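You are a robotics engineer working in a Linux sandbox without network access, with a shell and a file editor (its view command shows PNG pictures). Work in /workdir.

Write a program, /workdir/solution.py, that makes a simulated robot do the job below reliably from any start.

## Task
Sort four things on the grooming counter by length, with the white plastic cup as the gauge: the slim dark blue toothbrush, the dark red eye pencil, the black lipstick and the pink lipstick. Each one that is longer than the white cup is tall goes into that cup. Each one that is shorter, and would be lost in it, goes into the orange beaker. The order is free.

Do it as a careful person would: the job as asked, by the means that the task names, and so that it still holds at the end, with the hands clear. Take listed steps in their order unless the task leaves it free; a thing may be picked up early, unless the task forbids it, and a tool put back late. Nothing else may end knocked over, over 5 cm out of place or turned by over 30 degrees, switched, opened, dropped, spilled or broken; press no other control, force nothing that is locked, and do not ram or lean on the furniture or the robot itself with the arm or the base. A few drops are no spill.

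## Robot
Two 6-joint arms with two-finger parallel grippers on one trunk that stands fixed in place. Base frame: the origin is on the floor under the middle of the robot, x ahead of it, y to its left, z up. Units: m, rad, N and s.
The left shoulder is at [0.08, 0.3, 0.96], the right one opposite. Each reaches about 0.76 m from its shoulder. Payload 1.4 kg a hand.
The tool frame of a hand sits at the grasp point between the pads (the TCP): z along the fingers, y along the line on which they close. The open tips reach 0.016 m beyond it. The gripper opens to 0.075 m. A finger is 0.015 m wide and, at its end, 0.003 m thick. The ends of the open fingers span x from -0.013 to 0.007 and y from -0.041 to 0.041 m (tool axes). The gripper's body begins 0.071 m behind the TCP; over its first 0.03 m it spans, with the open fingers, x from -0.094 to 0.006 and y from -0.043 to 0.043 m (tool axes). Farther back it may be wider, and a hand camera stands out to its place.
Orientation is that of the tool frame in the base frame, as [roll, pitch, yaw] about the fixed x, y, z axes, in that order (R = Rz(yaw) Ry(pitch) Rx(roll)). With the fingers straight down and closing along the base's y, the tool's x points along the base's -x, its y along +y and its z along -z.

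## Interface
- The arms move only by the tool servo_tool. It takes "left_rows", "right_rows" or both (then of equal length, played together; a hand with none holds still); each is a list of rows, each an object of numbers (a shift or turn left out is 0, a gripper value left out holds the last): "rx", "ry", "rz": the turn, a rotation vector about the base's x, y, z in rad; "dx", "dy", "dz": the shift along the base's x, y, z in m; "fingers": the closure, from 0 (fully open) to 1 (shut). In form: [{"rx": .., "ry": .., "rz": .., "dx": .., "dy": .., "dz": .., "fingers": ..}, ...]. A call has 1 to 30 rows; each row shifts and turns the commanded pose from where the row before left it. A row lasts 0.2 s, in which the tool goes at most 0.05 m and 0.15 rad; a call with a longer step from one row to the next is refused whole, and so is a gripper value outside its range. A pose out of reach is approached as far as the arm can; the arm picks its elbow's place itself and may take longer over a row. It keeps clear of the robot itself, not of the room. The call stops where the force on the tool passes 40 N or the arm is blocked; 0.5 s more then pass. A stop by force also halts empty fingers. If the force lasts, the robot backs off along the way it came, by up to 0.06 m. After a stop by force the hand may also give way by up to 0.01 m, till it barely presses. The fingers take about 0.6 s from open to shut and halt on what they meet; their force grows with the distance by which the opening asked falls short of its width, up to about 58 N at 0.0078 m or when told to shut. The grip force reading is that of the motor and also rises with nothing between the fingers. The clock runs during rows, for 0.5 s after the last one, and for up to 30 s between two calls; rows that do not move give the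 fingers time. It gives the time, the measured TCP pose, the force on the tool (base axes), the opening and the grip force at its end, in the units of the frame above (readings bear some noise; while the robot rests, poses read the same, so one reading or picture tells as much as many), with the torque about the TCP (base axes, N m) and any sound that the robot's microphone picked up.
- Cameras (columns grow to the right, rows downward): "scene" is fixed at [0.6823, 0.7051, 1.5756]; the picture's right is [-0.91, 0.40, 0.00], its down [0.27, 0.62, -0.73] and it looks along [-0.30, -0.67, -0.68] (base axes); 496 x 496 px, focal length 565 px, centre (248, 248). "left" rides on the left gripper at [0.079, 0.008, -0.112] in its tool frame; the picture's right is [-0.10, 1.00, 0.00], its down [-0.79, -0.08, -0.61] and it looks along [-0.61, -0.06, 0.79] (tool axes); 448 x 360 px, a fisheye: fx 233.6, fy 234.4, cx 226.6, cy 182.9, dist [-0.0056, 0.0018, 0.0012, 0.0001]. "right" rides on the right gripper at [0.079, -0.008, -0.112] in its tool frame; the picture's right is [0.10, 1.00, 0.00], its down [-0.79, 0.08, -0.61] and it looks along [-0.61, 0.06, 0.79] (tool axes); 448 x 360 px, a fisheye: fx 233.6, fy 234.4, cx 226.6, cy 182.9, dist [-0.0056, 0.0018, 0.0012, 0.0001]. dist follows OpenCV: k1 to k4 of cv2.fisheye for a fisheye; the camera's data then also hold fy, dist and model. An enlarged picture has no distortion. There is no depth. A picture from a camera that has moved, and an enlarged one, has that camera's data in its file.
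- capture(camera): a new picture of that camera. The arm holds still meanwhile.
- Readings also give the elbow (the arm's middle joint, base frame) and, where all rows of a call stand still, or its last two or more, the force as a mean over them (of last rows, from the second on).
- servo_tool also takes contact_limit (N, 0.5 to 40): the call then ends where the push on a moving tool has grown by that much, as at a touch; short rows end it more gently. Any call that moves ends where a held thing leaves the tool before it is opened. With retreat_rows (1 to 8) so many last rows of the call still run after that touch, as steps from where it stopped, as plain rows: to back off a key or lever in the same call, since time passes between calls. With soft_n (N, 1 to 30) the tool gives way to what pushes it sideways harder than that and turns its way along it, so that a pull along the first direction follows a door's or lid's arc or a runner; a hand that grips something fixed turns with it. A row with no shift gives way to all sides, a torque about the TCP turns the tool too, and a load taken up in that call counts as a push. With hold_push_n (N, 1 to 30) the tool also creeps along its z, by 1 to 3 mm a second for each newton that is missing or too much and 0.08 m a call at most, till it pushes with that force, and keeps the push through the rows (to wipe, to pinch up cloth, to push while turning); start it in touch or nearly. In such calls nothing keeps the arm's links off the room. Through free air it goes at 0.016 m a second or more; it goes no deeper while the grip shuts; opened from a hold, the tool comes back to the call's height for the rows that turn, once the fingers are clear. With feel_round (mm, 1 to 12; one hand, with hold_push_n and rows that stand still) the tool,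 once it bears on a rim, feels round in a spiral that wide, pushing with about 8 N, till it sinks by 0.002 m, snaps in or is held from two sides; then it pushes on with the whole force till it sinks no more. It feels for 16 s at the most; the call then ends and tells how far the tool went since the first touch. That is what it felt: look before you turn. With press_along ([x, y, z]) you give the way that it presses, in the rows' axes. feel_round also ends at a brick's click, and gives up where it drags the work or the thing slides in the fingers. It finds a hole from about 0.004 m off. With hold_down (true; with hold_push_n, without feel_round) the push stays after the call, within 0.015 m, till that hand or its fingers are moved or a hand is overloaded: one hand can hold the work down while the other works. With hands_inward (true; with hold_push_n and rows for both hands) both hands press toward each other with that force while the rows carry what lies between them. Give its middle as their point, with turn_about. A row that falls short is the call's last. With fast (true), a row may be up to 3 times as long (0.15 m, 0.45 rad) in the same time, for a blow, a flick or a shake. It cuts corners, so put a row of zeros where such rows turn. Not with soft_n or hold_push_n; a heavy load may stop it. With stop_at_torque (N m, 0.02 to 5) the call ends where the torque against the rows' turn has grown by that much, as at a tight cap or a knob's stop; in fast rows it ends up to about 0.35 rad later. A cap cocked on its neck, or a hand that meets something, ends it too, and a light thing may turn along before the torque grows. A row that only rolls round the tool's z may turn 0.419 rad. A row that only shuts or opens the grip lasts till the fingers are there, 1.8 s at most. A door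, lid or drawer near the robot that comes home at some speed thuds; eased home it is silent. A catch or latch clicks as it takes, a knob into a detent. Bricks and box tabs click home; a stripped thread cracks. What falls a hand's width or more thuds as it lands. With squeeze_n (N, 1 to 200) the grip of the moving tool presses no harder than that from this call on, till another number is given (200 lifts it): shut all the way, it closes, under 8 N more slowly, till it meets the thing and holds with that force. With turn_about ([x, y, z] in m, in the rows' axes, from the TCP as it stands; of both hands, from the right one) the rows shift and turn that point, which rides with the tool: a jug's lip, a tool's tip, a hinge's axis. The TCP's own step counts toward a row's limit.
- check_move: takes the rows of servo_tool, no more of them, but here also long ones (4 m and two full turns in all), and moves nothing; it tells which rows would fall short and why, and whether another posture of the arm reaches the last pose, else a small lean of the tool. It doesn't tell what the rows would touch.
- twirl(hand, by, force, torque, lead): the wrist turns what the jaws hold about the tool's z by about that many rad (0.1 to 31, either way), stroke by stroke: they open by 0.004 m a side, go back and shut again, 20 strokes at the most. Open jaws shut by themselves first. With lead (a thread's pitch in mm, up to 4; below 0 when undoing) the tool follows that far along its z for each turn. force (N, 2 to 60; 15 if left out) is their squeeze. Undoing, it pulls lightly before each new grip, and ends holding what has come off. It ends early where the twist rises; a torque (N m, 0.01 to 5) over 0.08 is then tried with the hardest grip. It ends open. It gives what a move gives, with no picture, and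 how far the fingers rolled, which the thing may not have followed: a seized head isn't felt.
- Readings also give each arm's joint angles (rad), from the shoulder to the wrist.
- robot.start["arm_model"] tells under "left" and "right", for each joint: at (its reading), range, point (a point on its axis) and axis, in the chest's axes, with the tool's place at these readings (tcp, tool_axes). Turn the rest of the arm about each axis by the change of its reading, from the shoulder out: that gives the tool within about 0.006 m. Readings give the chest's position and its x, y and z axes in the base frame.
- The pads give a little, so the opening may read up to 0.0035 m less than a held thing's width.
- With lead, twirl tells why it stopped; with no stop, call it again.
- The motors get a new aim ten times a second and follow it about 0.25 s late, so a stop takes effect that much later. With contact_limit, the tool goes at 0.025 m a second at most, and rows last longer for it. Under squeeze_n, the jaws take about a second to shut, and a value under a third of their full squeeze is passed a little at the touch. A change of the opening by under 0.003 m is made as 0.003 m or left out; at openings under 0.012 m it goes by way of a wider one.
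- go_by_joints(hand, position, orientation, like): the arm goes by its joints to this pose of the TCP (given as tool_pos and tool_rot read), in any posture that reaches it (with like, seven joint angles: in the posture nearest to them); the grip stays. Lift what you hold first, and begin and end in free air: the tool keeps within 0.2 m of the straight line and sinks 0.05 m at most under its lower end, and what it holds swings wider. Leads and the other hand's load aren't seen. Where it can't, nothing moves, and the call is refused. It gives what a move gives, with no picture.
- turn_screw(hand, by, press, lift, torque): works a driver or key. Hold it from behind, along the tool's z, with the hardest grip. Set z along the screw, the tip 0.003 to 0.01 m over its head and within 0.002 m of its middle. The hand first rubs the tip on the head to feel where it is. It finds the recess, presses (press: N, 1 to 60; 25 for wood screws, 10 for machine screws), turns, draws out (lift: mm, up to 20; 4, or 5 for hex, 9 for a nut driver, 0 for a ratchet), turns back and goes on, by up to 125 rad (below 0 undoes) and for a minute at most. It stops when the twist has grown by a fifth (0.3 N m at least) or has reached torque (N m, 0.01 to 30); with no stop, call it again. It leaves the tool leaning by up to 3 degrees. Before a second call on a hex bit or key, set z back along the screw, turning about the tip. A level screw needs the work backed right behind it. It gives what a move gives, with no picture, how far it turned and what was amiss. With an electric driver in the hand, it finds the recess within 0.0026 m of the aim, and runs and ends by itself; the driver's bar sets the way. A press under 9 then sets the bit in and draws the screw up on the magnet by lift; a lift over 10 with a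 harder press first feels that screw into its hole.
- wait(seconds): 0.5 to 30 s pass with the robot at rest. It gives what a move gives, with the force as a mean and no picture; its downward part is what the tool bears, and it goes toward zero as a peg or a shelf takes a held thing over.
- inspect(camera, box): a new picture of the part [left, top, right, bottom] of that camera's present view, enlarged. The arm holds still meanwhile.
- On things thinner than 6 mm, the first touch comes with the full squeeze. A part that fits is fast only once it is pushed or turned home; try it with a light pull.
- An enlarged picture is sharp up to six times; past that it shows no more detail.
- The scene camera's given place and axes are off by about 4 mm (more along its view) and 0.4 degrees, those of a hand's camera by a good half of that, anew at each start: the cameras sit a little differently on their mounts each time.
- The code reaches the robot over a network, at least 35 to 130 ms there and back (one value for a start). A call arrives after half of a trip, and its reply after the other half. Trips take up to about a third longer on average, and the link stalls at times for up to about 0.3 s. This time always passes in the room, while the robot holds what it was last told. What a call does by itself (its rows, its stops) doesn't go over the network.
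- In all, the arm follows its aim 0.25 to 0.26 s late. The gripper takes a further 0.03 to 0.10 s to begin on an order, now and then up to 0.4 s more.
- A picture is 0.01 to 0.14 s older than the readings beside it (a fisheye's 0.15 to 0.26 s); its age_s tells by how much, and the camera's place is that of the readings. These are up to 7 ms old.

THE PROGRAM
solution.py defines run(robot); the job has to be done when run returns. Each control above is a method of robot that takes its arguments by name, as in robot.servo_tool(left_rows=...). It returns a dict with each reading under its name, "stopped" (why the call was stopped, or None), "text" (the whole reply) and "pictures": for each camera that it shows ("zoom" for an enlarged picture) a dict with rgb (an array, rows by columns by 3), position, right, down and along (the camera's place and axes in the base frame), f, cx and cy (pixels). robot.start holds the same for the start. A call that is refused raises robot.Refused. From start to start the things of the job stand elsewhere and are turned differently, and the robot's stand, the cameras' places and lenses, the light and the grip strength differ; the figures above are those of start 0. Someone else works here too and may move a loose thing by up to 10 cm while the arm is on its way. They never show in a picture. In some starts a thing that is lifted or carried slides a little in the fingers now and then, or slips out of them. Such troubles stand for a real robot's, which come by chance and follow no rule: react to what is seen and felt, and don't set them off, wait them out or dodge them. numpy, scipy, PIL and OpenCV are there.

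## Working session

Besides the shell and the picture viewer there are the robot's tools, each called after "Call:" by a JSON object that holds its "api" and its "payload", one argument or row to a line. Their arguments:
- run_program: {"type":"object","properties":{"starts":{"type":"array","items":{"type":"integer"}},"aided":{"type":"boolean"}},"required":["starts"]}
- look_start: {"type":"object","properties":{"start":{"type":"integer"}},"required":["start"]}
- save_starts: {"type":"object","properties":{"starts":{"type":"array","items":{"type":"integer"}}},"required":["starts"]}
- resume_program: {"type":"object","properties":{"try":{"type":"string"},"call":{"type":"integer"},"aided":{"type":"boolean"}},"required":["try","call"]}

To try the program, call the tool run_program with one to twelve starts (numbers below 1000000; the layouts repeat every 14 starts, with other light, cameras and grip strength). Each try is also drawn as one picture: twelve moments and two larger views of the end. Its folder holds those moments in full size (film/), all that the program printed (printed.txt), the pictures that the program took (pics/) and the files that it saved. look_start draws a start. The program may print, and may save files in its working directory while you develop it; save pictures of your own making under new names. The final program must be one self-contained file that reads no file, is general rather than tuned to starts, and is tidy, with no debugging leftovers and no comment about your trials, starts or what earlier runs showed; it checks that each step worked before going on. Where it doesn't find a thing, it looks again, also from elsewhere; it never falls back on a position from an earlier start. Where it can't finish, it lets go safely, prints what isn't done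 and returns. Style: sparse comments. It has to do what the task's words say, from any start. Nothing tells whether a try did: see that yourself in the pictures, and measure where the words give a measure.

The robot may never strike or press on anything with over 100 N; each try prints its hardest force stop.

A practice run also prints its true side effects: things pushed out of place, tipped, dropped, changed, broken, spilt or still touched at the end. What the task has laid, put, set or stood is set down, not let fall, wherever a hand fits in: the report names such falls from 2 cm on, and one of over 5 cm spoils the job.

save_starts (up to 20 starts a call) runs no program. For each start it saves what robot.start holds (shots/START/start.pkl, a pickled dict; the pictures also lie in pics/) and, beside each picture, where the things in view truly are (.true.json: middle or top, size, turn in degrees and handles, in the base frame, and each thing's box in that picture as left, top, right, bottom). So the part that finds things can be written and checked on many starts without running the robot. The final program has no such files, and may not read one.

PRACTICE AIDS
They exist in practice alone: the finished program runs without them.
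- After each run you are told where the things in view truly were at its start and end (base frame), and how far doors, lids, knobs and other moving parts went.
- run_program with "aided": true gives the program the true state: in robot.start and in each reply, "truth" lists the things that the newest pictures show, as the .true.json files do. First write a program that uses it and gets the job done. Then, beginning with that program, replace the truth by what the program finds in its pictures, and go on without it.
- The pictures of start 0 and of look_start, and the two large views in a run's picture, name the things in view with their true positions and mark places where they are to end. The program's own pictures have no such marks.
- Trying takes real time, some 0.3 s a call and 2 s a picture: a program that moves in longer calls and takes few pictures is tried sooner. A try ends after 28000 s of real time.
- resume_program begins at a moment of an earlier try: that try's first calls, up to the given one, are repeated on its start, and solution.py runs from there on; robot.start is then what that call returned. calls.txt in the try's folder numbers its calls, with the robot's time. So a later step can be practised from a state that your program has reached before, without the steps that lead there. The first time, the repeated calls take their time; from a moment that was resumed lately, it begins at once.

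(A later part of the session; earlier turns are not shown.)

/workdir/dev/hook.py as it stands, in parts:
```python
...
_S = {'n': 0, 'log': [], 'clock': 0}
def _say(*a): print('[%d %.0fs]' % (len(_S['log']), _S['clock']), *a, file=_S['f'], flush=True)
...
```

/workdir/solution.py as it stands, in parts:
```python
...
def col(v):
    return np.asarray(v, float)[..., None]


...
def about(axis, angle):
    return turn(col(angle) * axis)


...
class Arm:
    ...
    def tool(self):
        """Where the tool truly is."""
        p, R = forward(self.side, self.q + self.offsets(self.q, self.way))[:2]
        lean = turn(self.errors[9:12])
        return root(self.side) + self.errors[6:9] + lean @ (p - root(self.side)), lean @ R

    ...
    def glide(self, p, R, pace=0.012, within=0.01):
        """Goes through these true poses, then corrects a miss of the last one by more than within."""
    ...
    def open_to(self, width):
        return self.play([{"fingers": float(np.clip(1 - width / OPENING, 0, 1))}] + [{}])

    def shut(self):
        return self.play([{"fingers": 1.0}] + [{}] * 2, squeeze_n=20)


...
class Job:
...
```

```bash
cd /workdir && cat src/p3.py
```

```text
# ---------------------------------------------------------------- the model of the counter

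class World:
    """A thing's place is None on the counter, else the arm that holds it or the vessel that it is in."""
    CELL, CORNER, CELLS = 0.01, np.array([0.3, -0.75]), (70, 150)

    def __init__(self, robot):
        self.robot, self.rng = robot, np.random.default_rng(0)
        self.belief = Filter()
        self.belief.add(np.zeros(6), [0.004] * 3 + [0.006] * 3)
        self.arms = [Arm(robot, "left", 1.0, self.belief), Arm(robot, "right", -1.0, self.belief)]
        self.things = make_things()
        self.cup, self.beaker, *self.items = self.things
        for thing in self.things:
            thing.slot = self.belief.add(np.r_[0, 0, 0, Z], [0.01] * 5 + [0.06])
            thing.foot, thing.axis = np.split(self.belief.x[thing.slot], 2)
        self.counter_tone, self.in_hand = {}, None
        self.survey, self.origin = [], {}
        self.edge = np.array([0.0, 0.0])
        self.clutter = np.zeros(self.CELLS)

    def put(self, thing, foot, axis, place=None):
        """Starts a thing's estimate afresh, as loose as its place leaves it; its size is kept."""
        along, slot = unit(thing.axis), thing.slot
        size_sd = np.sqrt(along @ self.belief.P[slot, slot][3:, 3:] @ along)
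        a = unit(axis)
        spread = [np.r_[0, 0, 0, size_sd * a]]
        if place is not None:
            pivot = (place.tool()[0] - foot) @ a if isinstance(place, Arm) else thing.length / 2
            spread += [np.r_[0.004 * e, 0, 0, 0] for e in (X, Y, Z)] + [0.1 * np.r_[-pivot * e, e] for e in across(a)]
        else:
            spread += [np.r_[sd * e, 0, 0, 0] for sd, e in zip((0.008, 0.008, 0.0004), (X, Y, Z))]
            spread += [0.1 * np.r_[-np.cross(Z, a) * thing.length / 2, np.cross(Z, a)]]
        self.belief.reset(slot, np.r_[foot, axis], np.array(spread))
        thing.known, thing.place = True, place

    def score(self, views, thing, foot, axis, place=None):
        """The share of the outline that fits; a small thing that may be anywhere needs more of it in sight."""
        found, sight = np.sum([view.support(thing, foot, axis, 0.002) for view in views], 0)
        return found / (sight + (0.2 if thing.wall or place else 0.5))

    def poses(self, thing, place, upright, params):
        """Foot and axis for rows of search parameters."""
        scale = norm(thing.axis)
        if isinstance(place, Arm):
            p, R = place.tool()
            axis = (col(np.sin(params[:, 2])) * X + col(np.cos(params[:, 2])) * Z) @ R.T
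            return p - col(params[:, 0]) * axis + col(params[:, 1]) * np.cross(axis, R[:, 1]), axis * scale
        if place is not None:
            foot = place.foot + col(params[:, 0]) * level(params[:, 1]) + 0.008 * Z
            return foot, unit(Z + params[:, 2:] @ [X, Y]) * scale
        spot = params[:, :2] @ [X, Y] + TOP * Z
        if upright:
            return spot, Z * scale + 0 * spot
        axis = level(params[:, 2]) * scale
        return spot + thing.radius * Z - axis * thing.length / 2, axis

    def search_counter(self, views, thing, upright, around, radius):
        low = np.maximum(around[:2] - radius, [0.38, -0.7])
        high = np.minimum(around[:2] + radius, [0.9, 0.7])
        colour, s0, _, s1, _ = thing.parts[0]
        z = TOP + ((s0 + s1) / 2 if upright else thing.radius)
        grid = np.stack(np.mgrid[low[0]:high[0]:0.003, low[1]:high[1]:0.003, z:z + 0.5], -1).reshape(-1, 3)
        hits = np.full(len(grid), 1e-6)
        for view in views:
            pixels = view.project(grid)
            hits += sample(view.colours[colour], pixels) * view.visible(grid, pixels, thing)
        count = 12000 if colour == "plain" else 2500 if upright else 6000
        heading = self.rng.uniform(-np.pi, np.pi, count)
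        spots = grid[self.rng.choice(len(grid), count, p=hits ** 3 / (hits ** 3).sum())]
        if not upright:
            spots = spots + col(thing.length / 2 - self.rng.uniform(s0, s1, count)) * level(heading)
        seeds = np.c_[spots[:, :2], heading]
        return self.refine(views, thing, None, upright, seeds, seeds.min(0) - 0.02, seeds.max(0) + 0.02, [0.008, 0.008, 0.1])

    def other_way(self, views, thing, foot, axis):
        """The best lying pose near this one with the ends swapped."""
        middle = foot + axis * thing.length / 2 + col(np.linspace(-0.05, 0.05, 51)) * axis
        seeds = np.c_[middle[:, :2], np.full(51, np.arctan2(-axis[1], -axis[0]))]
        return self.refine(views, thing, None, False, seeds, seeds.min(0) - 0.1, seeds.max(0) + 0.1, [0.003, 0.003, 0.03])

    def oddness(self, thing, place, foot, axis):
        """How unlikely poses are, whatever the pictures show."""
        middle = foot + axis * thing.length / 2
        stick = foot[:, None] + axis[:, None] * col(np.linspace(0.03, 0.97, 8) * thing.length)
        if isinstance(place, Arm):
            return 0.1 * ramp(norm(foot - thing.foot) + thing.length * norm(axis - thing.axis), 0.005, 0.05)
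        if place is not None:
            return (30 * np.maximum(0.7 * thing.radius - distance_to(place, stick).min(1), 0)
                    + 0.1 * ramp(norm(middle - thing.middle), 0.003, 0.015) * (not thing.slim))
        reach = np.min([norm((middle - root(arm.side))[:, :2]) for arm in self.arms], 0)
        value = 0.3 * ramp(reach, 0.72, 0.85) + 0.15 * (self.ground(middle) > 0) + (self.inset(middle) < -0.01)
        for vessel in (self.cup, self.beaker):
            if vessel.seen and not thing.wall:
                value += vessel.contains(stick).any(1)
        if thing.fell_at is not None:
            value += 0.2 * ramp(norm((middle - thing.fell_at)[:, :2]), 0.15, 0.5)
        elif thing.known and thing.place is None:
            value += 0.08 * (np.abs(axis[:, 2] - thing.axis[2]) > 0.5) - 0.06 * ramp(norm(middle - thing.middle), 0.03, 0.005)
        if thing in self.origin:
            elsewhere = norm(middle - self.origin[thing]) > 0.6 * thing.length
            value += elsewhere * np.maximum(self.score(self.survey, thing, foot, axis) - 0.2, 0)
        return value

    def refine(self, views, thing, place, upright, seeds, low, high, steps):
        def cost(params):
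            foot, axis = self.poses(thing, place, upright, params)
            return self.oddness(thing, place, foot, axis) - self.score(views, thing, foot, axis, place)

        params, value = minimise(cost, low, high, self.rng, seeds, 250, 5, np.array(steps) / np.subtract(high, low))
        foot, axis = self.poses(thing, place, upright, params[None])
        return -value, foot[0], axis[0], place

    def search_vessel(self, views, thing, vessel):
        low, high = [0, -4, -1.5, -1.5], [vessel.wall[0] - thing.radius, 4, 1.5, 1.5]
        seeds = self.rng.uniform(low, high, (4000, 4)) * np.c_[np.ones((4000, 2)), np.tile(self.rng.random((4000, 1)), 2)]
        return self.refine(views, thing, vessel, False, seeds, low, high, [0.005, 0.3, 0.1, 0.1])

    def search_hand(self, views, thing):
        """A held thing may have swung between the pads or slid down, but hardly up."""
        p, R = thing.place.tool()
        axis = unit(thing.axis) @ R
        angle = np.arctan2(axis[0], axis[2])
        now = np.array([(p - thing.foot) @ R @ axis, (thing.foot - p) @ R @ np.cross(axis, Y), angle])
        span, sliding = np.array([0.018, 0.01, 0.7]), 0.013 * unit(thing.axis)[2] * X
        low, high = sliding - span, sliding + span
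        seeds = now + self.rng.uniform(low, high, (2000, 3)) * self.rng.random((2000, 1))
        return self.refine(views, thing, thing.place, False, seeds, now + low, now + high, [0.004, 0.002, 0.06])

    def search(self, views, thing, wide):
        """The thing's likeliest pose: score, foot, axis and place. A change of place has to show more plainly."""
        if isinstance(thing.place, Arm):
            return self.search_hand(views, thing)
        found = []
        if thing.place is None or wide:
            anywhere = not thing.known or wide and thing.place is None
            around, radius = (np.zeros(3), 2.0) if anywhere else (thing.middle, 0.14)
            stances = [True] if thing.wall else [False] if thing.slim else [True, False]
            found += [self.search_counter(views, thing, upright, around, radius) for upright in stances]
            if thing.slim:
                found.append(self.other_way(views, thing, *found[0][1:3]))
        for vessel in (self.cup, self.beaker):
            if vessel is thing.place or wide and thing.fell_near(vessel):
                value, *pose = self.search_vessel(views, thing, vessel)
                found.append((value + 0.15 * (vessel is thing.place), *pose))
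        return max(found, key=lambda result: result[0])

    def recheck(self, views, things, wide):
        """Confirms each thing where it is thought to be; seeks it if it is wanted or that place is plainly empty."""
        for view in views:
            view.shade()
        for thing in things:
            found, sight = np.sum([view.support(thing, thing.foot, thing.axis, 0.002) for view in views], 0) * thing.known
            now, held = self.score(views, thing, thing.foot, thing.axis, thing.place) * thing.known, isinstance(thing.place, Arm)
            thing.seen |= found > 0.45 * sight + 0.05
            if thing in wide or not thing.seen and (sight > 0.35 or not thing.known):
                value, foot, axis, place = self.search(views, thing, thing in wide)
                if value > (max(0.25, now + 0.02) if held else max(0.42, now + (0.03 if thing in wide else 0.12))):
                    for content in self.items:
                        if content.place is thing:
                            content.foot += foot - thing.foot
                    if thing.lies and not thing.slim and axis @ thing.axis < -0.5:
                        foot, axis = thing.reversed(foot, axis)
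                    self.put(thing, foot, axis, place)
                    thing.seen = True
                    for view in views:
                        view.shade()
            thing.gone = not thing.seen and found < 0.25 * sight - 0.1

    def align(self, view, things):
        """Finds the hand camera's pose roughly; gives the change of the filter's values that it takes."""
        P = self.belief.P
        spread = np.linalg.cholesky(view.slopes @ P @ view.slopes.T + 1e-12 * np.eye(6))
        view.shade()

        def cost(params):
            shift, R = params @ spread.T[:, :3], flip(turn(params @ spread.T[:, 3:]))
            return 0.008 * dot(params, params) - sum(
                view.support(t, view.eye + apply(R, t.foot - view.eye - shift), R @ t.axis, 0.004)[0] for t in things)

        seeds = np.vstack([np.zeros(6), self.rng.normal(0, 1.2, (1500, 6))])
        params = minimise(cost, [-4] * 6, [4] * 6, self.rng, seeds, 200, 4, 0.06)[0]
        return P @ view.slopes.T @ np.linalg.solve(spread.T, params)

    def fit(self, views, start):
        """The filter's update from all outlines; start is the part of the present values that is only a guess."""
        belief = self.belief
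        prior, information = belief.x - start, np.linalg.inv(belief.P)
        pairs = []
        for view in views:
            for thing in self.things:
                found, sight = view.support(thing, thing.foot, thing.axis, 0.004) if thing.seen else (0, 0)
                if found > 0.3 * sight + 0.03:
                    pairs.append((view, thing))
        for narrowing in (1, 0.8, 0.6, 0.4, 0.3, 0.2, 0.2):
            rows = [row for view, thing in pairs for row in view.measure(thing, narrowing)]
            rows += [row for view in views if view.arm and view.arm.width > 0.07 for row in view.measure_fingers(narrowing)]
            H = information + sum(slopes.T @ (slopes * col(weight)) for slopes, _, weight in rows)
            pull = information @ (prior - belief.x) + sum(slopes.T @ (offset * weight) for slopes, offset, weight in rows)
            belief.x += np.linalg.solve(H, pull)
            for view in views:
                view.locate()
        belief.P = np.linalg.inv(H)

    def update(self, views, wide=()):
        """Takes in new pictures: first the fixed camera's, whose pose is the surest, then the hands'."""
        things = [t for t in self.things if t.place is None or t in wide]
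        for thing in self.things:
            thing.seen = False
            if isinstance(thing.place, Arm):
                self.put(thing, *self.carried(thing.place), thing.place)
            self.belief.loosen(thing.slot, 0.0003 * np.eye(6)[:2])
        fixed = [view for view in views if not view.arm]
        guess = np.zeros_like(self.belief.x)
        before = {t: t.middle for t in things if t.known and t not in wide}
        self.recheck(fixed, [t for t in things if t in before or not t.known], wide)
        self.fit(fixed, guess)
        wide = [*wide, *(t for t in before if norm(t.middle - before[t]) > 0.02)]
        for view in views:
            if view.arm:
                view.locate()
                guess[view.arm.slot] = self.align(view, [t for t in things if t.known])[view.arm.slot]
        self.belief.x += guess
        for view in views:
            view.locate()
        self.recheck(views, things, wide)
        self.fit(views, guess)
        for thing in self.items:
            if isinstance(thing.place, Arm) and thing.seen:
                self.hold(thing, thing.place)

    def map_counter(self, views):
        """Finds the counter's front edge and how high other things stand; later searches discount what shows now."""
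        self.survey, self.origin = views, {thing: thing.middle for thing in self.things if thing.known}
        along = np.linspace(-0.45, 0.45, 90)

        def cost(params):
            line = col(params[:, :1] + params[:, 1:] * along) * X + col(along) * Y + TOP * Z
            inner, outer = (views[0].project(line + d * X) for d in (0.005, -0.005))
            step = np.minimum(norm(sample(views[0].tones, inner) - sample(views[0].tones, outer)), 0.25)
            return -(step * sample(views[0].colours["bare"], inner) * views[0].visible(line, inner)).mean(1)

        self.edge = minimise(cost, [0.35, -0.15], [0.55, 0.15], self.rng)[0]
        cells = np.stack(np.indices(self.CELLS), -1) * self.CELL + self.CORNER
        points = (cells @ [X, Y])[:, :, None] + col(TOP + np.arange(12) * 0.02) * Z
        bare = other = False
        for view in views:
            pixels = view.project(points)
            visible, match = view.visible(points, pixels), sample(view.colours["bare"], pixels)
            bare, other = bare | visible & (match > 0.6), other | visible & (match < 0.3)
        height = 0.02 * np.cumprod(other & ~bare, 2).sum(2) * (self.inset(points[:, :, 0]) > 0.02)
        for thing in self.things:
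            if thing.known:
                height[distance_to(thing, points[:, :, 0]) < (0.03 if thing.wall else 0.015)] = 0
        self.clutter = cv2.dilate(height, np.ones((3, 3)))

    def inset(self, points):
        """How far points lie behind the counter's front edge."""
        return points[..., 0] - self.edge[0] - self.edge[1] * points[..., 1]

    def ground(self, points):
        cell = np.clip(((points[..., :2] - self.CORNER) / self.CELL + 0.5).astype(int), 0, np.subtract(self.CELLS, 1))
        return self.clutter[cell[..., 0], cell[..., 1]]

    def hold(self, thing, arm):
        p, R = arm.tool()
        thing.place, self.in_hand = arm, ((thing.foot - p) @ R, thing.axis @ R)

    def carried(self, arm):
        p, R = arm.tool()
        return p + R @ self.in_hand[0], R @ self.in_hand[1]
```

```bash
cd /workdir && cat src/p4.py
```

```text
# ---------------------------------------------------------------- planning

def tight(gap, wanted):
    """The cost of a gap narrower than wanted; it grows steeply near a touch."""
    return 2 * ramp(gap, wanted, 0) ** 2 + 3000 * np.maximum(0.0015 - gap, 0)


def stand_off(R):
    return 0.05 * Z - 0.035 * R[..., 2]


def way_back(R):
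    """Straight back along the fingers, but never downward."""
    return 0.045 * np.maximum(-R[..., 2], [-1, -1, 0.15])


class Planner:
    """Costs and searches for one arm and one thing. A cost under GOOD is easy, one over LIMIT is not to be tried."""
    GOOD, LIMIT = 5.0, 14.0
    # Foot in the vessel (x, y), drop, lean, heading, roll; foot over the rim (x, y), more lean there.
    INSERT = np.array([[-0.024, -0.024, 0.002, -0.4, -1.1, -0.8, -0.02, -0.02, -0.3],
                       [0.024, 0.024, 0.045, 0.8, 1.1, 0.8, 0.02, 0.02, 0.7]])

    def __init__(self, world, arm, thing=None):
        self.world, self.arm, self.thing, self.rng = world, arm, thing, world.rng
        self.other = next(a for a in world.arms if a is not arm)

    def bearing(self, point):
        offset = point - root(self.arm.side)
        return np.arctan2(offset[..., 1], offset[..., 0])

    def strain(self, p, R):
        """The cost of joints near their ends, and of an arm so stretched that it follows poorly."""
        q = self.arm.joints_for(p, R)
        margin = np.minimum(q - JOINT_LOW, JOINT_HIGH - q)
        return (1.5 * ramp(margin, 0.3, 0) ** 2 + 150 * np.maximum(0.05 - margin, 0)).sum(-1) + 4 * ramp(q[..., 2], 0.85, 0.45) ** 2

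    def crowding(self, centres, radii, wanted, skip, solid=False):
        """The cost of balls coming near the things and the clutter; the last but one axis runs over the balls."""
        low = centres[..., 2] - radii - TOP
        ground = self.world.ground(centres)
        cost = np.minimum(tight(np.where(ground > 0, low - ground, 1).min(-1), wanted), 5)
        near = low.reshape(-1, low.shape[-1]).min(0) < 0.22
        centres, radii = centres[..., near, :], np.broadcast_to(radii, near.shape)[near]
        for thing in self.world.things:
            if thing.known and thing not in skip and near.any():
                gap = (distance_to(thing, centres, solid) - radii).min(-1)
                cost = cost + (np.minimum(tight(gap, wanted / 2), 6) if thing.place and not solid else tight(gap, wanted))
        return cost

    def posture(self, p, R, width, wanted=0.012, skip=None, solid=False):
        centres = arm_balls(self.arm.side, inverse(self.arm.side, p, R), width)
        floor = (centres[..., 2] - RADII - TOP)[..., BEHIND_TIPS].min(-1)
        apart = (norm(centres[..., -20:, None, :] - self.other.balls()[-28::3]) - col(RADII[-20:])).min((-1, -2)) - 0.06
        return (self.strain(p, R) + tight(floor, wanted) + tight(apart, 0.04)
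                + self.crowding(centres, RADII, wanted, [self.thing] if skip is None else skip, solid))

    def stick(self, foot, axis):
        """Centres of the balls that fill the thing."""
        r = self.thing.radius
        return foot[..., None, :] + axis[..., None, :] * col(np.linspace(r, self.thing.length - r, 12))

    def grasp_bounds(self, axis, anywhere=False):
        """Angle of the fingers to the thing's lower end, turn about the thing, place along it, opening."""
        thing = self.thing
        along = (0.3 * thing.length, min(0.8 * thing.length, thing.grip[1])) if anywhere else thing.grip
        angles = ([1.05, -0.45], [2.35, 0.45]) if abs(unit(axis)[2]) < 0.3 else ([0.5, -1.4], [1.6, 1.4])
        return np.c_[angles, along, 2 * thing.radius + np.array([0.014, 0.026])]

    def grasp(self, foot, axis, params):
        """The tool's pose for a grasp, raised so that the fingertips end on the counter at the lowest."""
        angle, spin, along = params[..., 0], params[..., 1], params[..., 2]
        a, spot = unit(axis), foot + col(along) * axis
        toward = np.where(np.abs(a[..., 2:]) < 0.3, -Z, level(self.bearing(spot)))
        toward = apply(about(a, spin), unit(toward - col(dot(toward, a)) * a))
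        z = col(np.sin(angle)) * toward - col(np.cos(angle)) * a
        x = -col(np.sin(angle)) * a - col(np.cos(angle)) * toward
        R = np.stack([x, np.cross(z, x), z], -1)
        p = spot - R @ [-0.001, 0, 0.003]
        tips = p[..., 2] + (R[..., 2, ::2] @ FINGER_TIP.T).min(-1) - np.abs(R[..., 2, 1]) * (self.thing.radius + 0.002)
        sunk = np.maximum(TOP + (0 if self.thing.slim else 0.002) - tips, 0)
        return p - toward * col(sunk / np.maximum(-toward[..., 2], 0.5)), R

    def grasp_cost(self, foot, axis, params):
        p, R = self.grasp(foot, axis, params)
        away = col([0, 0.3, 0.6, 1])[:, None] * stand_off(R)
        cost = self.posture(p + away, R, params[:, 3]).max(0)
        skip = [self.thing] + [self.thing.place] * isinstance(self.thing.place, Thing)
        cost += self.crowding(self.stick(foot + away[1:], axis), self.thing.radius, 0.006, skip).max(0)
        lying = np.abs(unit(axis)[..., 2]) < 0.3
        awkward = (params[:, 1] / 0.17) ** 2 + 1.5 * (params[:, 0] - 1.55) ** 2
        # A finger beyond the counter's edge has to be the higher one, or it catches there.
        overhangs = ramp(self.world.inset(p) - np.abs(R[:, 0, 1]) * params[:, 3] / 2, 0.012, 0.004)
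        awkward += 6 * overhangs * ramp(R[:, 0, 1] * R[:, 2, 1] + 0.05 * R[:, 0, 1] ** 2, 0, 0.1)
        return cost + np.where(lying, awkward, 0.3 * params[:, 1] ** 2) + ramp(params[:, 3] - 2 * self.thing.radius, 0.026, 0.014)

    def insertion(self, vessel, foot, axis, params, shares):
        """Tool poses from over the rim (share 0) to the bottom (1); foot and axis are in the tool frame."""
        shares = col(shares)
        bottom = params[:, :2] @ [X, Y] + col(0.006 + params[:, 2]) * Z
        top = params[:, 6:8] @ [X, Y] + (vessel.size + 0.022) * Z
        pitch = np.arctan2(-axis[..., 0], -axis[..., 2]) - params[:, 3] - (1 - shares) * params[:, 8]
        R = facing(self.bearing(vessel.foot) + params[:, 4] + 0 * pitch, pitch, params[:, 5])
        return vessel.foot + top + col(shares) * (bottom - top) - apply(R, foot), R

    def insertion_cost(self, vessel, foot, axis, params):
        thing = self.thing
        p, R = self.insertion(vessel, foot, axis, params, [0, 0.3, 0.6, 0.8, 1])
        stick = self.stick(p + apply(R, foot), apply(R, axis))
        cost = self.crowding(stick, thing.radius, 0.009, [thing]).max(0)
        p, R = np.concatenate([p, p[-1:] + 0.6 * way_back(R[-1:])]), np.concatenate([R, R[-1:]])
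        widths = 2 * thing.radius + col([0, 0, 0, 0, 0.012, 0.012])
        cost += self.posture(p, R, widths, 0.01).max(0)
        upright = apply(R[-1], unit(axis))[:, 2]
        rest = 0.8 if thing.length > vessel.length else 1.0
        fall = params[:, 2] + np.maximum(upright - rest, 0) * thing.length / 2
        cost += fall / 0.01 + (fall / 0.015) ** 2 + 0.3 * norm(params[:, 3:6] - [0.2, 0, 0]) ** 2
        if rest == 1:
            to_come = any(t.place is not vessel and t.size < vessel.size and t is not thing for t in self.world.items)
            far_side = params[:, :2] @ level(self.bearing(vessel.foot))[:2]
            return cost + 15 * (1 - upright) + to_come * 2 * ramp(far_side, 0.018, 0)
        return cost + 1.5 * ramp(params[:, 3], 0.1, -0.4)

    def widest(self):
        """The opening for letting go in a vessel: as wide as there is room."""
        p, R = self.arm.tool()
        widths = 2 * self.thing.radius + np.linspace(0.01, 0.04, 11)
        return widths[np.argmin(self.posture(p + 0 * col(widths), R, widths, 0.012) - 25 * widths)]

    def in_hand(self, foot, axis, grasp):
        p, R = self.grasp(foot, axis, grasp)
        return apply(flip(R), foot - p), apply(flip(R), axis)

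    def best_insertion(self, vessel, foot, axis, seed=None):
        spread = 0.15 if seed is None else 0.05
        return minimise(lambda params: self.insertion_cost(vessel, foot, axis, params), *self.INSERT, self.rng,
                        seed, 150, 8, spread)

    def best_direct(self, vessel, foot, axis):
        """The best grasp that leads straight to an insertion: both sets of parameters in a row, and their cost."""
        def cost(params):
            return (self.grasp_cost(foot, axis, params[:, :4])
                    + self.insertion_cost(vessel, *self.in_hand(foot, axis, params[:, :4]), params[:, 4:]))

        bounds = self.grasp_bounds(axis)
        grasp, value = minimise(lambda params: self.grasp_cost(foot, axis, params), *bounds, self.rng, None, 80, 3)
        if value > self.LIMIT:
            return np.r_[grasp, self.INSERT.mean(0)], value + self.LIMIT
        seeds = self.rng.uniform(*np.c_[bounds, self.INSERT], (600, 13))
        seeds[:, 4:] = self.INSERT.mean(0) + (seeds[:, 4:] - self.INSERT.mean(0)) * self.rng.random((600, 1))
        seeds[::2, 1:4] = grasp[1:]
        return minimise(cost, *np.c_[bounds, self.INSERT], self.rng, seeds, 200, 9)

    def moved(self, foot, axis, params):
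        """The thing's pose with its middle carried to x, y and turned about the vertical."""
        axis, middle = apply(about(Z, params[:, 2]), axis), foot + axis * self.thing.length / 2
        return params[:, :2] @ [X, Y] + middle[2] * Z - axis * self.thing.length / 2, axis

    def spot_cost(self, foot, axis):
        """How poor a place is to leave the thing: crowded, or where it might roll off the counter."""
        stick = self.stick(foot, axis)
        inset = self.world.inset(stick)
        rolls_off = ramp(inset.mean(-1) / (np.abs(axis[..., 1]) + 0.1), 0.07, 0.02)
        return (self.crowding(stick, self.thing.radius, 0.025, [self.thing]) + tight(inset[..., 3:9].min(-1) - 0.005, 0.02)
                + 1.5 * rolls_off)

    def laying(self, middle, R):
        """The tool's position at which the held thing, or else a fingertip, meets the counter under its middle."""
        thing = self.thing
        foot, axis = (R @ part for part in self.world.in_hand)
        girth = thing.radius * norm(unit(axis)[..., :2])
        low = np.minimum(foot[..., 2] + np.minimum(axis[..., 2], 0) * thing.length - girth,
                         (R[..., 2, ::2] @ FINGER_TIP.T).min(-1))
        return (middle - foot - axis * thing.length / 2) * [1, 1, 0] + col(TOP - low) * Z

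    def best_laying(self, middle, R, standing):
        """The tool's pose, near this wish, that sets the held thing down flat or standing; and its cost."""
        def pose(params):
            axes = about(Z, params[:, 2]) @ R @ about(Y, params[:, 3]) @ about(Z, params[:, 4])
            return self.laying(middle + params[:, :2] @ [X, Y], axes), axes

        def cost(params):
            p, axes = pose(params)
            foot, axis = p + axes @ self.world.in_hand[0], axes @ self.world.in_hand[1]
            askew = norm(unit(axis)[:, :2]) if standing else np.abs(unit(axis)[:, 2])
            way_out = p + col([0, 0.5, 1])[:, None] * stand_off(axes)
            return (self.posture(way_out, axes, 2 * self.thing.radius + 0.012).max(0) + self.spot_cost(foot, axis) + 15 * askew
                    + 60 * norm(params[:, :2]) + 6 * np.abs(params[:, 2]) + norm(params[:, 3:]))

        span = np.array([0.15, 0.15, 1.0, 0.9, 0.4])
        seeds = span * self.rng.uniform(-1, 1, (300, 5)) * col(np.linspace(0, 1, 300) ** 2)
        params, value = minimise(cost, -span, span, self.rng, seeds, 100, 7, 0.06)
        return *(part[0] for part in pose(params[None])), value

    def best_relay(self, foot, axis, taker, angle, swapped):
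        """The best way to lay the thing where the taker gets it at that angle: grasp, place, taker's grasp; cost."""
        thing = self.thing

        def cost(params):
            there = self.moved(foot, axis, params[:, 4:7])
            carried = norm(params[:, 4:6] - (foot + axis * thing.length / 2)[:2]) + 0.1 * np.abs(params[:, 6])
            value = self.grasp_cost(foot, axis, params[:, :4]) + self.grasp_cost(*there, params[:, :4])
            value += taker.grasp_cost(*(thing.reversed(*there) if swapped else there), params[:, 7:])
            value += self.spot_cost(*there) + 3 * carried
            return value + 4 * (params[:, 7] - angle) ** 2 + 10 * np.abs(params[:, 2] - 0.45 * thing.length)

        bounds = np.c_[self.grasp_bounds(axis, True), [[0.42, -0.4, -np.pi], [0.65, 0.4, np.pi]], taker.grasp_bounds(axis)]
        grasp, value = minimise(lambda params: self.grasp_cost(foot, axis, params), *bounds[:, :4], self.rng, None, 80, 3)
        seeds = self.rng.uniform(*bounds, (1200, 11))
        seeds[:, [1, 8]] *= 0.3
        seeds[::2, :4] = grasp
        return (seeds[0], value + self.LIMIT) if value > self.LIMIT else minimise(cost, *bounds, self.rng, seeds, 200, 9)

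    def route(self, p, R, width):
        """Poses that lead to this one clear of everything: up from here, across, and down; and their cost."""
        side, world = self.arm.side, self.world
        held = self.thing if self.thing and self.thing.place is self.arm else None
        here, axes = self.arm.tool()
        ends = [(here + 0.012 * Z * bool(held), axes), (p, R)]
        first, last = (inverse(side, *end) for end in ends)
        steps = np.r_[np.arange(5) / 5, 1 + np.arange(20) / 10, 3 + np.arange(5) / 4]
        blend = resample(np.eye(5), np.arange(5), steps)

        def raised(end, up, back, tilt):
            outward = level(self.bearing(end[0]))
            return inverse(side, end[0] + col(up) * Z - col(back) * outward, about(np.cross(outward, Z), tilt) @ end[1])

        def poses(params):
            start, finish = raised(ends[0], *params.T[:3]), raised(ends[1], *params.T[3:6])
            middle = (start + finish) / 2 + params[:, 6:] @ np.eye(6)[:4]
            knots = np.stack([first + 0 * middle, start, middle, finish, last + 0 * middle])
            return forward(side, np.einsum("sk,knj->snj", blend, knots))[:2]

        def costs(params):
            """How tight the way is, and how long and risky: a carried thing is best kept low and over the counter."""
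            tool, axes = poses(params)
            each = self.posture(tool, axes, width, 0.03, [held], True)
            travel = norm(np.diff(tool, axis=0)) + 0.1 * norm(axes[1:, ..., 2] - axes[:-1, ..., 2])
            if held:
                stick = self.stick(tool + axes @ world.in_hand[0], axes @ world.in_hand[1])
                height = stick[..., 2].min(-1) - held.radius - TOP
                each += self.crowding(stick, held.radius, 0.03, [held], True) + tight(height, 0.025)
                risk = 20 * ramp(world.inset(stick.mean(-2)) - 0.25 * height, 0.05, -0.04) + 15 * height
            else:
                risk = 8 * ramp(tool[..., 2] - TOP, 0.14, 0.04)
            unavoidable = np.maximum(each[0] * col(ramp(steps, 1, 0)), each[-1] * col(ramp(steps, 3, 4)))
            each = np.maximum(each - unavoidable, 0)
            return each.mean(0) + 0.7 * each.max(0), (travel * (1 + risk[1:])).sum(0)

        low = np.array([0, -0.08, -0.1, 0, -0.06, -0.1, -0.3, -0.5, -0.5, -0.5])
        high = np.array([0.18, 0.15, 0.6, 0.18, 0.15, 0.6, 0.3, 0.5, 0.5, 0.5])
        seeds = self.rng.uniform(low, high, (90, 10)) * np.r_[0.7, 0.5, 0.5, 0.7, 0.5, 0.5, [0.1] * 4]
        params = minimise(lambda params: sum(costs(params)), low, high, self.rng, seeds, 40, 7, 0.14)[0][None]
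        return [part[:, 0] for part in poses(params)], costs(params)[0][0]


@dataclass
class Plan:
    """A grasp of the thing (by its other end if swapped), then an insertion or else a new place on the counter."""
    planner: Planner
    swapped: bool
    params: np.ndarray
    cost: float
    direct: bool

    def pose(self):
        thing = self.planner.thing
        return thing.reversed(thing.foot, thing.axis) if self.swapped else (thing.foot, thing.axis)


def choose_plan(world, thing, vessel, may_relay):
    """The cheapest plan; a thing with a head or a point goes in with that upward unless there is no other way."""
    planners = [Planner(world, arm, thing) for arm in world.arms]
    lying = thing.lies
    ends = [(False, (thing.foot, thing.axis))] + [(True, thing.reversed(thing.foot, thing.axis))] * lying
    plans = [Plan(planner, swapped, *planner.best_direct(vessel, *pose), True)
             for planner in planners for swapped, pose in ends if not (swapped and thing.slim and may_relay)]
    best = min(plans, key=lambda plan: plan.cost)
    if best.cost < Planner.GOOD + 2 or not (lying and may_relay):
        return best
    takers = []
    for planner in planners:
        for angle in (1.25, 1.55):
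            axis = -np.sin(angle) * X - np.cos(angle) * Z
            foot = 0.012 * Z - thing.grip[1] * axis
            takers.append((planner.best_insertion(vessel, foot, axis)[1] + 1.5 * (angle - 1.55) ** 2, planner, angle))
    extra, taker, angle = min(takers, key=lambda entry: entry[0])
    relays = [Plan(planner, swapped, *planner.best_relay(*pose, taker, angle, swapped), False)
              for planner in planners for swapped, pose in ends]
    relay = min(relays, key=lambda plan: plan.cost)
    return relay if relay.cost + extra + 1 < best.cost or best.cost > Planner.LIMIT else best
```

```bash
cd /workdir && cat src/p5.py; cat dev/hook.py
```

```text
# ---------------------------------------------------------------- the job

class Job:
    def __init__(self, robot):
        self.robot, self.world = robot, World(robot)
        self.rng = self.world.rng
        self.tries = {thing: 0 for thing in self.world.items}
        self.relays = dict(self.tries)
        self.unseen, self.taken_from = set(), None

    def vessel_for(self, thing):
        return self.world.cup if thing.size > self.world.cup.size else self.world.beaker

    def undone(self):
        return [thing for thing in self.world.items if thing.place is not self.vessel_for(thing)]

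    # ---- looking

    def look(self, arms, focus=None, wide=()):
        """Updates the model from the scene camera, an enlargement of the focus, and these arms' cameras."""
        views = [View(self.robot.capture(camera="scene")["pictures"]["scene"], self.world)]
        if focus is not None:
            half = 0.11 / views[0].pixel(focus)
            spot = np.clip(views[0].project(focus), half, views[0].shape - half)
            box = np.r_[spot - half, spot + half].tolist()
            views.append(View(self.robot.inspect(camera="scene", box=box)["pictures"]["zoom"], self.world))
        views += [View(self.robot.capture(camera=arm.name)["pictures"][arm.name], self.world, arm) for arm in arms]
        self.world.update(views, wide)
        return views

    def look_from_elsewhere(self, spot, wide):
        """Takes a hand's camera to a new place that looks steeply down on the spot."""
        options = []
        for arm in self.world.arms:
            planner = Planner(self.world, arm)
            wish = self.rng.normal(0, 0.3, 3) - Z

            def pose(params):
                return params[:, :3], facing(planner.bearing(params[:, :3]) + params[:, 3], params[:, 4], params[:, 5])

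            def cost(params):
                p, R = pose(params)
                ray = spot - p - R @ [0.079, 0, -0.112]
                aim = dot(unit(ray), R @ unit(np.array([-0.25, 0, 1])))
                return (planner.posture(p, R, OPENING, 0.05) + 30 * ramp(aim, 0.97, 0)
                        + 4 * (1 - unit(ray) @ unit(wish)) + 5 * norm(ray))

            params, value = minimise(cost, [0.3, -0.5, 1.02, -0.6, -0.1, -1.7], [0.7, 0.5, 1.2, 0.6, 1.2, 1.7], self.rng, None, 150)
            options.append((value + self.rng.random(), arm, *(part[0] for part in pose(params[None]))))
        _, arm, p, R = min(options, key=lambda option: option[0])
        if self.travel(Planner(self.world, arm), p, R):
            self.look([arm], spot, wide)
        self.park(arm)

    def find(self, things):
        """Looks for these things from several places until each is seen; one that is not counts as lost."""
        missing = [thing for thing in things if not thing.seen]
        for _ in range(4):
            if missing:
                spot = missing[0].middle if missing[0].known else self.rng.uniform([0.5, -0.35, TOP], [0.7, 0.35, TOP])
                self.look_from_elsewhere(spot, missing)
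                missing = [thing for thing in missing if not thing.seen]
        for thing in missing:
            thing.known = thing.place is not None
        self.unseen = self.unseen - set(things) | set(missing)

    def undisturbed(self, arms, focus):
        """Looks again; True if nothing has been moved meanwhile."""
        before = {thing: thing.ends for thing in self.world.things if thing.known and thing.place is None}
        views = self.look(arms, focus)
        return views if all(norm(thing.ends - ends).max() < 0.018 for thing, ends in before.items()) else None

    # ---- moving

    def travel(self, planner, p, R):
        arm = planner.arm
        path, cost = planner.route(p, R, arm.width)
        if cost > Planner.GOOD:
            path, cost = min((path, cost), planner.route(p, R, arm.width), key=lambda route: route[1])
        return cost < Planner.LIMIT and arm.glide(*path, 0.02 if planner.thing and planner.thing.place is arm else 0.025)

    def park(self, arm):
        """Takes the arm to where its camera sees the counter and it hides nothing."""
        p, R = np.array([0.35, 0.24 * arm.side, 1.1]), facing(-0.35 * arm.side, 0.6)
        for _ in range(4):
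            if norm(arm.tool()[0] - p) < 0.03 or self.travel(Planner(self.world, arm), p, R):
                break
            arm.shift(0.5 * stand_off(arm.tool()[1]))
        if arm.width < OPENING - 0.004 and arm.tool()[0][2] > 1.0:
            arm.open_to(OPENING)

    def holds(self, arm, thing):
        return 0.3 * thing.radius < arm.width < 2 * thing.radius + 0.006

    def release(self, planner, vessel=None):
        """Opens the hand and draws it away; notes where the thing is left, or where it fell."""
        world, arm, thing = self.world, planner.arm, planner.thing
        if thing.place is arm:
            world.put(thing, *world.carried(arm), vessel)
            thing.fell_at = None if self.holds(arm, thing) else thing.middle
        arm.open_to(max(arm.width, planner.widest() if vessel else 2 * thing.radius + 0.012))
        p, R = arm.tool()
        arm.glide(p + col([0.5, 1, 1, 1]) * way_back(R) + col([0, 0, 0.4, 0.8]) * stand_off(R), R, 0.01, np.inf)

    def touch_down(self, arm, p, R):
        """Lowers the tool to a pose that should just touch the counter, and on until it does."""
        for depth in (0.0035, 0.007):
            if not arm.glide(p - depth * Z, R, 0.004, np.inf):
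                return False
            if arm.tool()[0][2] > p[2] - depth + 0.002:
                break
        return True

    # ---- the steps

    def pick(self, plan):
        """True if the thing is gripped, False if that failed, None if the plan no longer fits what is seen."""
        planner, world = plan.planner, self.world
        arm, thing, grasp = planner.arm, planner.thing, plan.params[:4]
        p, R = planner.grasp(*plan.pose(), grasp)
        if not self.travel(planner, p + stand_off(R), R):
            return False
        for shares in ([0.75, 0.45], [0.2, 0]):
            views = self.undisturbed([arm], thing.middle)
            if not views or planner.grasp_cost(*plan.pose(), grasp[None])[0] > Planner.LIMIT:
                arm.glide(p + stand_off(R), R)
                return None
            found, sight = views[-1].support(thing, thing.foot, thing.axis, 0.002)
            if found < 0.3 * sight - 0.05 or thing.gone:
                return False
            p, R = planner.grasp(*plan.pose(), grasp)
            if shares[-1]:
                arm.open_to(grasp[3])
            if not arm.glide(p + 0.008 * Z * thing.lies + col(shares) * stand_off(R), R, 0.008, 0.004):
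                return False
        if thing.lies and not self.touch_down(arm, p, R):
            return False
        arm.shut()
        for _ in range(2):
            if thing.lies and arm.width > 2 * thing.radius + 0.006:
                arm.open_to(grasp[3])
                arm.shift(0.002 * Z)
                arm.shut()
        if self.holds(arm, thing):
            world.hold(thing, arm)
        return thing.place is arm

    def lower(self, arm, thing, vessel, p, R):
        """Follows an insertion down, looking on the way; backs out again if the thing does not arrive inside."""
        for k, until in ((0, 4), (4, len(p))):
            went = arm.glide(p[k:until], R[k:until], 0.008, 0.005)
            if not self.holds(arm, thing):
                return False
            spot = vessel.middle
            self.look([arm], spot + 0.04 * Z)
            if not went or vessel.gone or norm(vessel.middle - spot) > 0.012:
                break
        else:
            if vessel.contains(thing.lower_end(*self.world.carried(arm)) + 0.04 * Z):
                return True
        above = max(1, np.sum(p[:, 2] > arm.tool()[0][2]))
        arm.glide(p[:above][::-1], R[:above][::-1], 0.008, 0.006)
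        return False

    def insert(self, plan, vessel):
        planner, world = plan.planner, self.world
        arm, thing, params = planner.arm, planner.thing, plan.params[4:]
        for attempt in range(8):
            foot, axis = thing.reversed(*world.in_hand) if plan.swapped else world.in_hand
            params, cost = planner.best_insertion(vessel, foot, axis, params)
            if cost > Planner.GOOD:
                params, cost = min((params, cost), planner.best_insertion(vessel, foot, axis), key=lambda r: r[1])
            if cost > Planner.LIMIT:
                return False
            p, R = (part[:, 0] for part in planner.insertion(vessel, foot, axis, params[None], np.linspace(0, 1, 11)))
            here = arm.tool()
            there = norm(p[0] - here[0]) < 0.02 and norm(rotvec(R[0] @ here[1].T)) < 0.25
            if attempt and vessel.seen and there:
                if self.lower(arm, thing, vessel, p, R):
                    self.release(planner, vessel)
                    return True
            elif not self.travel(planner, p[0], R[0]):
                return False
            if not self.holds(arm, thing):
                return False
            self.look(world.arms, (vessel.middle + arm.tool()[0]) / 2, [thing])
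        return False

    def set_down(self, planner, middle, R, standing):
        """Sets the held thing on a free place of the counter, as near as may be to this one."""
        arm, thing = planner.arm, planner.thing
        for attempt in range(5):
            p, axes, _ = planner.best_laying(middle, R, standing)
            away = 0.5 * stand_off(axes)
            here = arm.tool()
            if attempt and norm(p + away - here[0]) < 0.025 and norm(rotvec(axes @ here[1].T)) < 0.35:
                arm.glide(p + col([0.8, 0.4, 0]) * away + 0.008 * Z, axes, 0.008, 0.006)
                if not self.holds(arm, thing):
                    return False
                arm.glide(p, axes, 0.004, np.inf)
                self.release(planner)
                return True
            if not self.travel(planner, p + away, axes) and self.holds(arm, thing):
                arm.shift(0.03 * Z)
            if not self.holds(arm, thing):
                return False
            self.look([arm], arm.tool()[0], [thing])
        return False

    def let_go(self, planner):
        """Puts a thing that is still held back where it came from, and frees the hand."""
        arm, thing = planner.arm, planner.thing
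        if not (thing.place is arm and self.holds(arm, thing) and self.set_down(planner, *self.taken_from)):
            self.release(planner)

    def sort(self, thing):
        """One attempt to move the thing on toward its vessel."""
        world, vessel = self.world, self.vessel_for(thing)
        plan = choose_plan(world, thing, vessel, self.relays[thing] < 3)
        if plan.cost > Planner.LIMIT:
            self.tries[thing] += 2
            return
        planner, arm = plan.planner, plan.planner.arm
        self.park(planner.other)
        R = planner.grasp(*plan.pose(), plan.params[:4])[1]
        self.taken_from = thing.middle, R, not thing.lies
        held = self.pick(plan)
        if held is None:
            return
        if plan.direct:
            done = held and self.insert(plan, vessel)
        else:
            done = held and self.set_down(planner, plan.params[4:6] @ [X, Y], about(Z, plan.params[6]) @ R, False)
            self.relays[thing] += done
        if not done:
            self.tries[thing] += 1
            self.let_go(planner)
        self.park(arm)
        self.look(world.arms, thing.middle, [thing])
        self.find([thing, vessel])

    def work(self):
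        world = self.world
        for arm in world.arms:
            arm.shift(0.08 * Z - 0.02 * X, 0.025)
            self.park(arm)
        world.map_counter(self.look(world.arms, wide=world.things))
        self.find(world.things)
        for _ in range(30):
            ready = [t for t in self.undone() if t.known and self.vessel_for(t).known and self.tries[t] < 6]
            if not ready:
                break
            self.sort(min(ready, key=lambda thing: (self.tries[thing] // 3, round(thing.length, 2))))

    def finish(self):
        for thing in self.world.items:
            if isinstance(thing.place, Arm):
                self.let_go(Planner(self.world, thing.place, thing))
        for arm in self.world.arms:
            self.park(arm)
        for thing in self.world.items:
            if thing in self.undone():
                print(f"Not done: the {thing.name} is not in the {self.vessel_for(thing).name}.")
            elif thing in self.unseen:
                print(f"Not confirmed: the {thing.name} was let go in the {thing.place.name} but does not show there.")


def run(robot):
    job = Job(robot)
    try:
        job.work()
    except (robot.Refused, ValueError) as error:
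        print(f"Stopped early: {error}")
    job.finish()


# DEV HOOK
import pickle, time, traceback
np.set_printoptions(precision=1, suppress=True, linewidth=200)
_run = run
_S = {'n': 0, 'log': [], 'clock': 0}
def _say(*a): print('[%d %.0fs]' % (len(_S['log']), _S['clock']), *a, file=_S['f'], flush=True)
def _desc(t):
    if not t.known: return t.name[:3] + ' ?'
    a = unit(t.axis)
    return '%s%s%s@%s el%.0f az%.0f x%.2f' % (t.name[:3], '' if t.seen else '!' if t.gone else '?', '' if t.place is None else '<' + t.place.name[:3] + '>', np.round(t.middle * 1e3).astype(int), np.degrees(np.arcsin(a[2])), np.degrees(np.arctan2(a[1], a[0])), norm(t.axis))
def _draw(v, w):
    z = 1
    im = v.rgb[:, :, ::-1].copy()
    for t in w.things:
        if not t.known: continue
        for part in t.parts:
            P = outline(part, t.foot, t.axis, v.eye, 8, 8 if t.wall else 2)[0]; U = v.project(P)
            for p, ok in zip(U, v.visible(P, U, t)):
                if abs(p).max() < 2000: cv2.circle(im, tuple(int(round(x)) for x in p), 1, ((0, 255, 0) if t.seen else (0, 0, 255)) if ok else (255, 200, 0), -1)
    for a in w.arms:
        p, R = a.tool()
        for side in (1, -1):
            for x, z_ in FINGER_TIP:
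                u = v.project(p + R @ [x, side * a.width / 2, z_])
                if abs(u).max() < 2000: cv2.circle(im, tuple(int(round(x)) for x in u), 1, (0, 255, 255), -1)
    return cv2.copyMakeBorder(im, 0, 496 - im.shape[0], 0, 0, 0)
def _wrap(cls, name, after):
    f = getattr(cls, name) if cls else globals()[name]
    def g(*a, **k):
        t = time.process_time(); r = f(*a, **k); after(r, time.process_time() - t, *a, **k); return r
    setattr(cls, name, g) if cls else globals().__setitem__(name, g)
def _looked(views, dt, job, arms, focus=None, wide=()):
    w = job.world; now = {t: (t.middle, t.seen, t.place) for t in w.things}; old = _S.get('old', {})
    ch = [t for t in w.things if t not in old or norm(now[t][0] - old[t][0]) > .003 or now[t][2] is not old[t][2] or t in wide or (not t.seen and t.place is None)]
    _S['old'] = now; _S['n'] += 1
    txt = ''
    for t in w.items:
        if isinstance(t.place, Arm):
            f, a = w.in_hand; u = unit(a); txt = ' inhand a=%.0f s=%.0f y=%.1f w=%.1f' % (np.degrees(np.arctan2(-u[0], -u[2])), -f @ u * 1e3, (f - (f @ u) * u)[1] * 1e3, t.place.width * 1e3)
    _say('look%d %.1fs' % (_S['n'], dt), '; '.join(_desc(t) + ' sc%.2f' % w.score(views, t, t.foot, t.axis, t.place) for t in ch) + txt)
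    cv2.imwrite('look%02d.jpg' % _S['n'], np.hstack([_draw(v, w) for v in views]))
def _planned(pl, dt, world, thing, *a):
    P = pl.params; s = f"{pl.planner.arm.name} {'D' if pl.direct else 'R'}{'s' if pl.swapped else ''} c={pl.cost:.1f} a={np.degrees(P[0]):.0f} spin={np.degrees(P[1]):.0f} s={P[2]*1e3:.0f} "
    _say('PLAN %.1fs' % dt, thing.name, s + (f"drop={P[6]*1e3:.0f} lean={np.degrees(P[7]):.0f}" if pl.direct else f"to={P[4:6]*1e3} turn={np.degrees(P[6]):.0f}"))
def _glided(r, dt, arm, p, R, *a, **k):
    p = np.reshape(p, (-1, 3))[-1]; _say('  glide', arm.name[0], np.round(p * 1e3).astype(int), 'err', (arm.tool()[0] - p) * 1e3, '' if r else 'STOPPED ' + str(_S['last'].get('stopped')), 'F', _S['last'].get(arm.name + '_wrist_force'))
_wrap(Job, 'look', _looked); _wrap(None, 'choose_plan', _planned); _wrap(Arm, 'glide', _glided)
_wrap(View, '__init__', lambda r, dt, v, pic, *a: setattr(v, 'rgb', pic['rgb']))
_wrap(Arm, 'shut', lambda r, dt, a: _say('  shut w=%.1f f=%s' % (a.width * 1e3, _S['last'].get(a.name + '_grip_force')), np.round(a.tool()[0] * 1e3, 1)))
_wrap(Planner, 'route', lambda r, dt, *a: r[1] > 3 and _say('  route cost %.1f' % r[1]))
_wrap(Planner, 'best_insertion', lambda r, dt, pl, *a: pl.thing.place is pl.arm and _say('  insertion c=%.1f drop=%.0f lean=%.0f foot=%s' % (r[1], r[0][2] * 1e3, np.degrees(r[0][3]), r[0][:2] * 1e3)))
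_wrap(Planner, 'best_laying', lambda r, dt, *a: _say('  laying c=%.1f' % r[2], r[0] * 1e3))
_wrap(Planner, 'widest', lambda r, dt, *a: _say('  widest %.0f' % (r * 1e3)))
for _n in ('pick', 'insert', 'set_down', 'lower', 'look_from_elsewhere'): _wrap(Job, _n, lambda r, dt, *a, _n=_n: _say(_n.upper(), r))
_wrap(World, 'map_counter', lambda r, dt, w, v: (_say('edge', w.edge * 1e3), cv2.imwrite('clutter.png', cv2.resize((w.clutter * 1000).astype(np.uint8), None, fx=4, fy=4, interpolation=0))))
def _dump(w):
    nm = lambda o: None if o is None else o.name
    return dict(x=w.belief.x.copy(), P=w.belief.P.copy(), things=[(t.known, t.seen, nm(t.place), getattr(t, 'fell_at', None)) for t in w.things], in_hand=w.in_hand,
                arms=[(a.p, a.R, a.q, a.width, a.way) for a in w.arms], edge=w.edge, clutter=w.clutter, tone={nm(k): v for k, v in w.counter_tone.items()})
_look = Job.look
def _looking(job, arms, focus=None, wide=()):
    b, i = _dump(job.world), len(_S['log']); r = _look(job, arms, focus, wide)
    _S.setdefault('states', []).append(dict(before=b, after=_dump(job.world), calls=(i, len(_S['log'])), wide=[t.name for t in wide])); return r
Job.look = _looking
class _Robot:
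    def __init__(s, r): s.r = r; s.start = r.start; s.Refused = r.Refused
    def __getattr__(s, name):
        def f(**k):
            rep = getattr(s.r, name)(**k); _S['log'].append((name, k, {a: b for a, b in rep.items() if a != 'text'}))
            if 'clock' in rep: _S['clock'] = rep['clock']; _S['last'] = rep
            if rep.get('stopped') or rep.get('heard') or any('of reach' in a for a in rep): _say('REPLY', str(rep['stopped'])[:70], rep.get('heard'), [b for a, b in rep.items() if 'of reach' in a])
            return rep
        return f
def run(robot):
    _S['f'] = open('trace.txt', 'w')
    try: _run(_Robot(robot))
    except Exception: print(traceback.format_exc()[-900:]); _say(traceback.format_exc())
    pickle.dump((robot.start, _S['log']), open('log.pkl', 'wb'))
    pickle.dump(_S.get('states'), open('states.pkl', 'wb'))
    print('calls', len(_S['log']), 'clock', _S['clock'], 'cpu %.0f' % time.process_time())
```

```bash
cd /workdir && pkill -f dev/st.py; cat > dev/drop.py <<'EOF'


_insert = Job.insert
def _dropping(job, plan, vessel):
    t, arm = plan.planner.thing, plan.planner.arm
    if 'lipstick' in t.name and not _S.get('dropped'):
        _S['dropped'] = True
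        p, R = arm.tool()
        arm.glide(p + col([0.5, 1]) * (0.045 * Z), R, 0.01, np.inf)
        p, R = arm.tool()
        arm.glide(p, R @ about(Y, 0.25), 0.01, np.inf)
        _say('TEST DROP')
        arm.open_to(0.04); arm.shut()
    return _insert(job, plan, vessel)
Job.insert = _dropping
EOF
cat src/p[1-9].py dev/hook.py dev/drop.py > solution.py && python3 -m py_compile solution.py && echo ok
```

```text
ok
```

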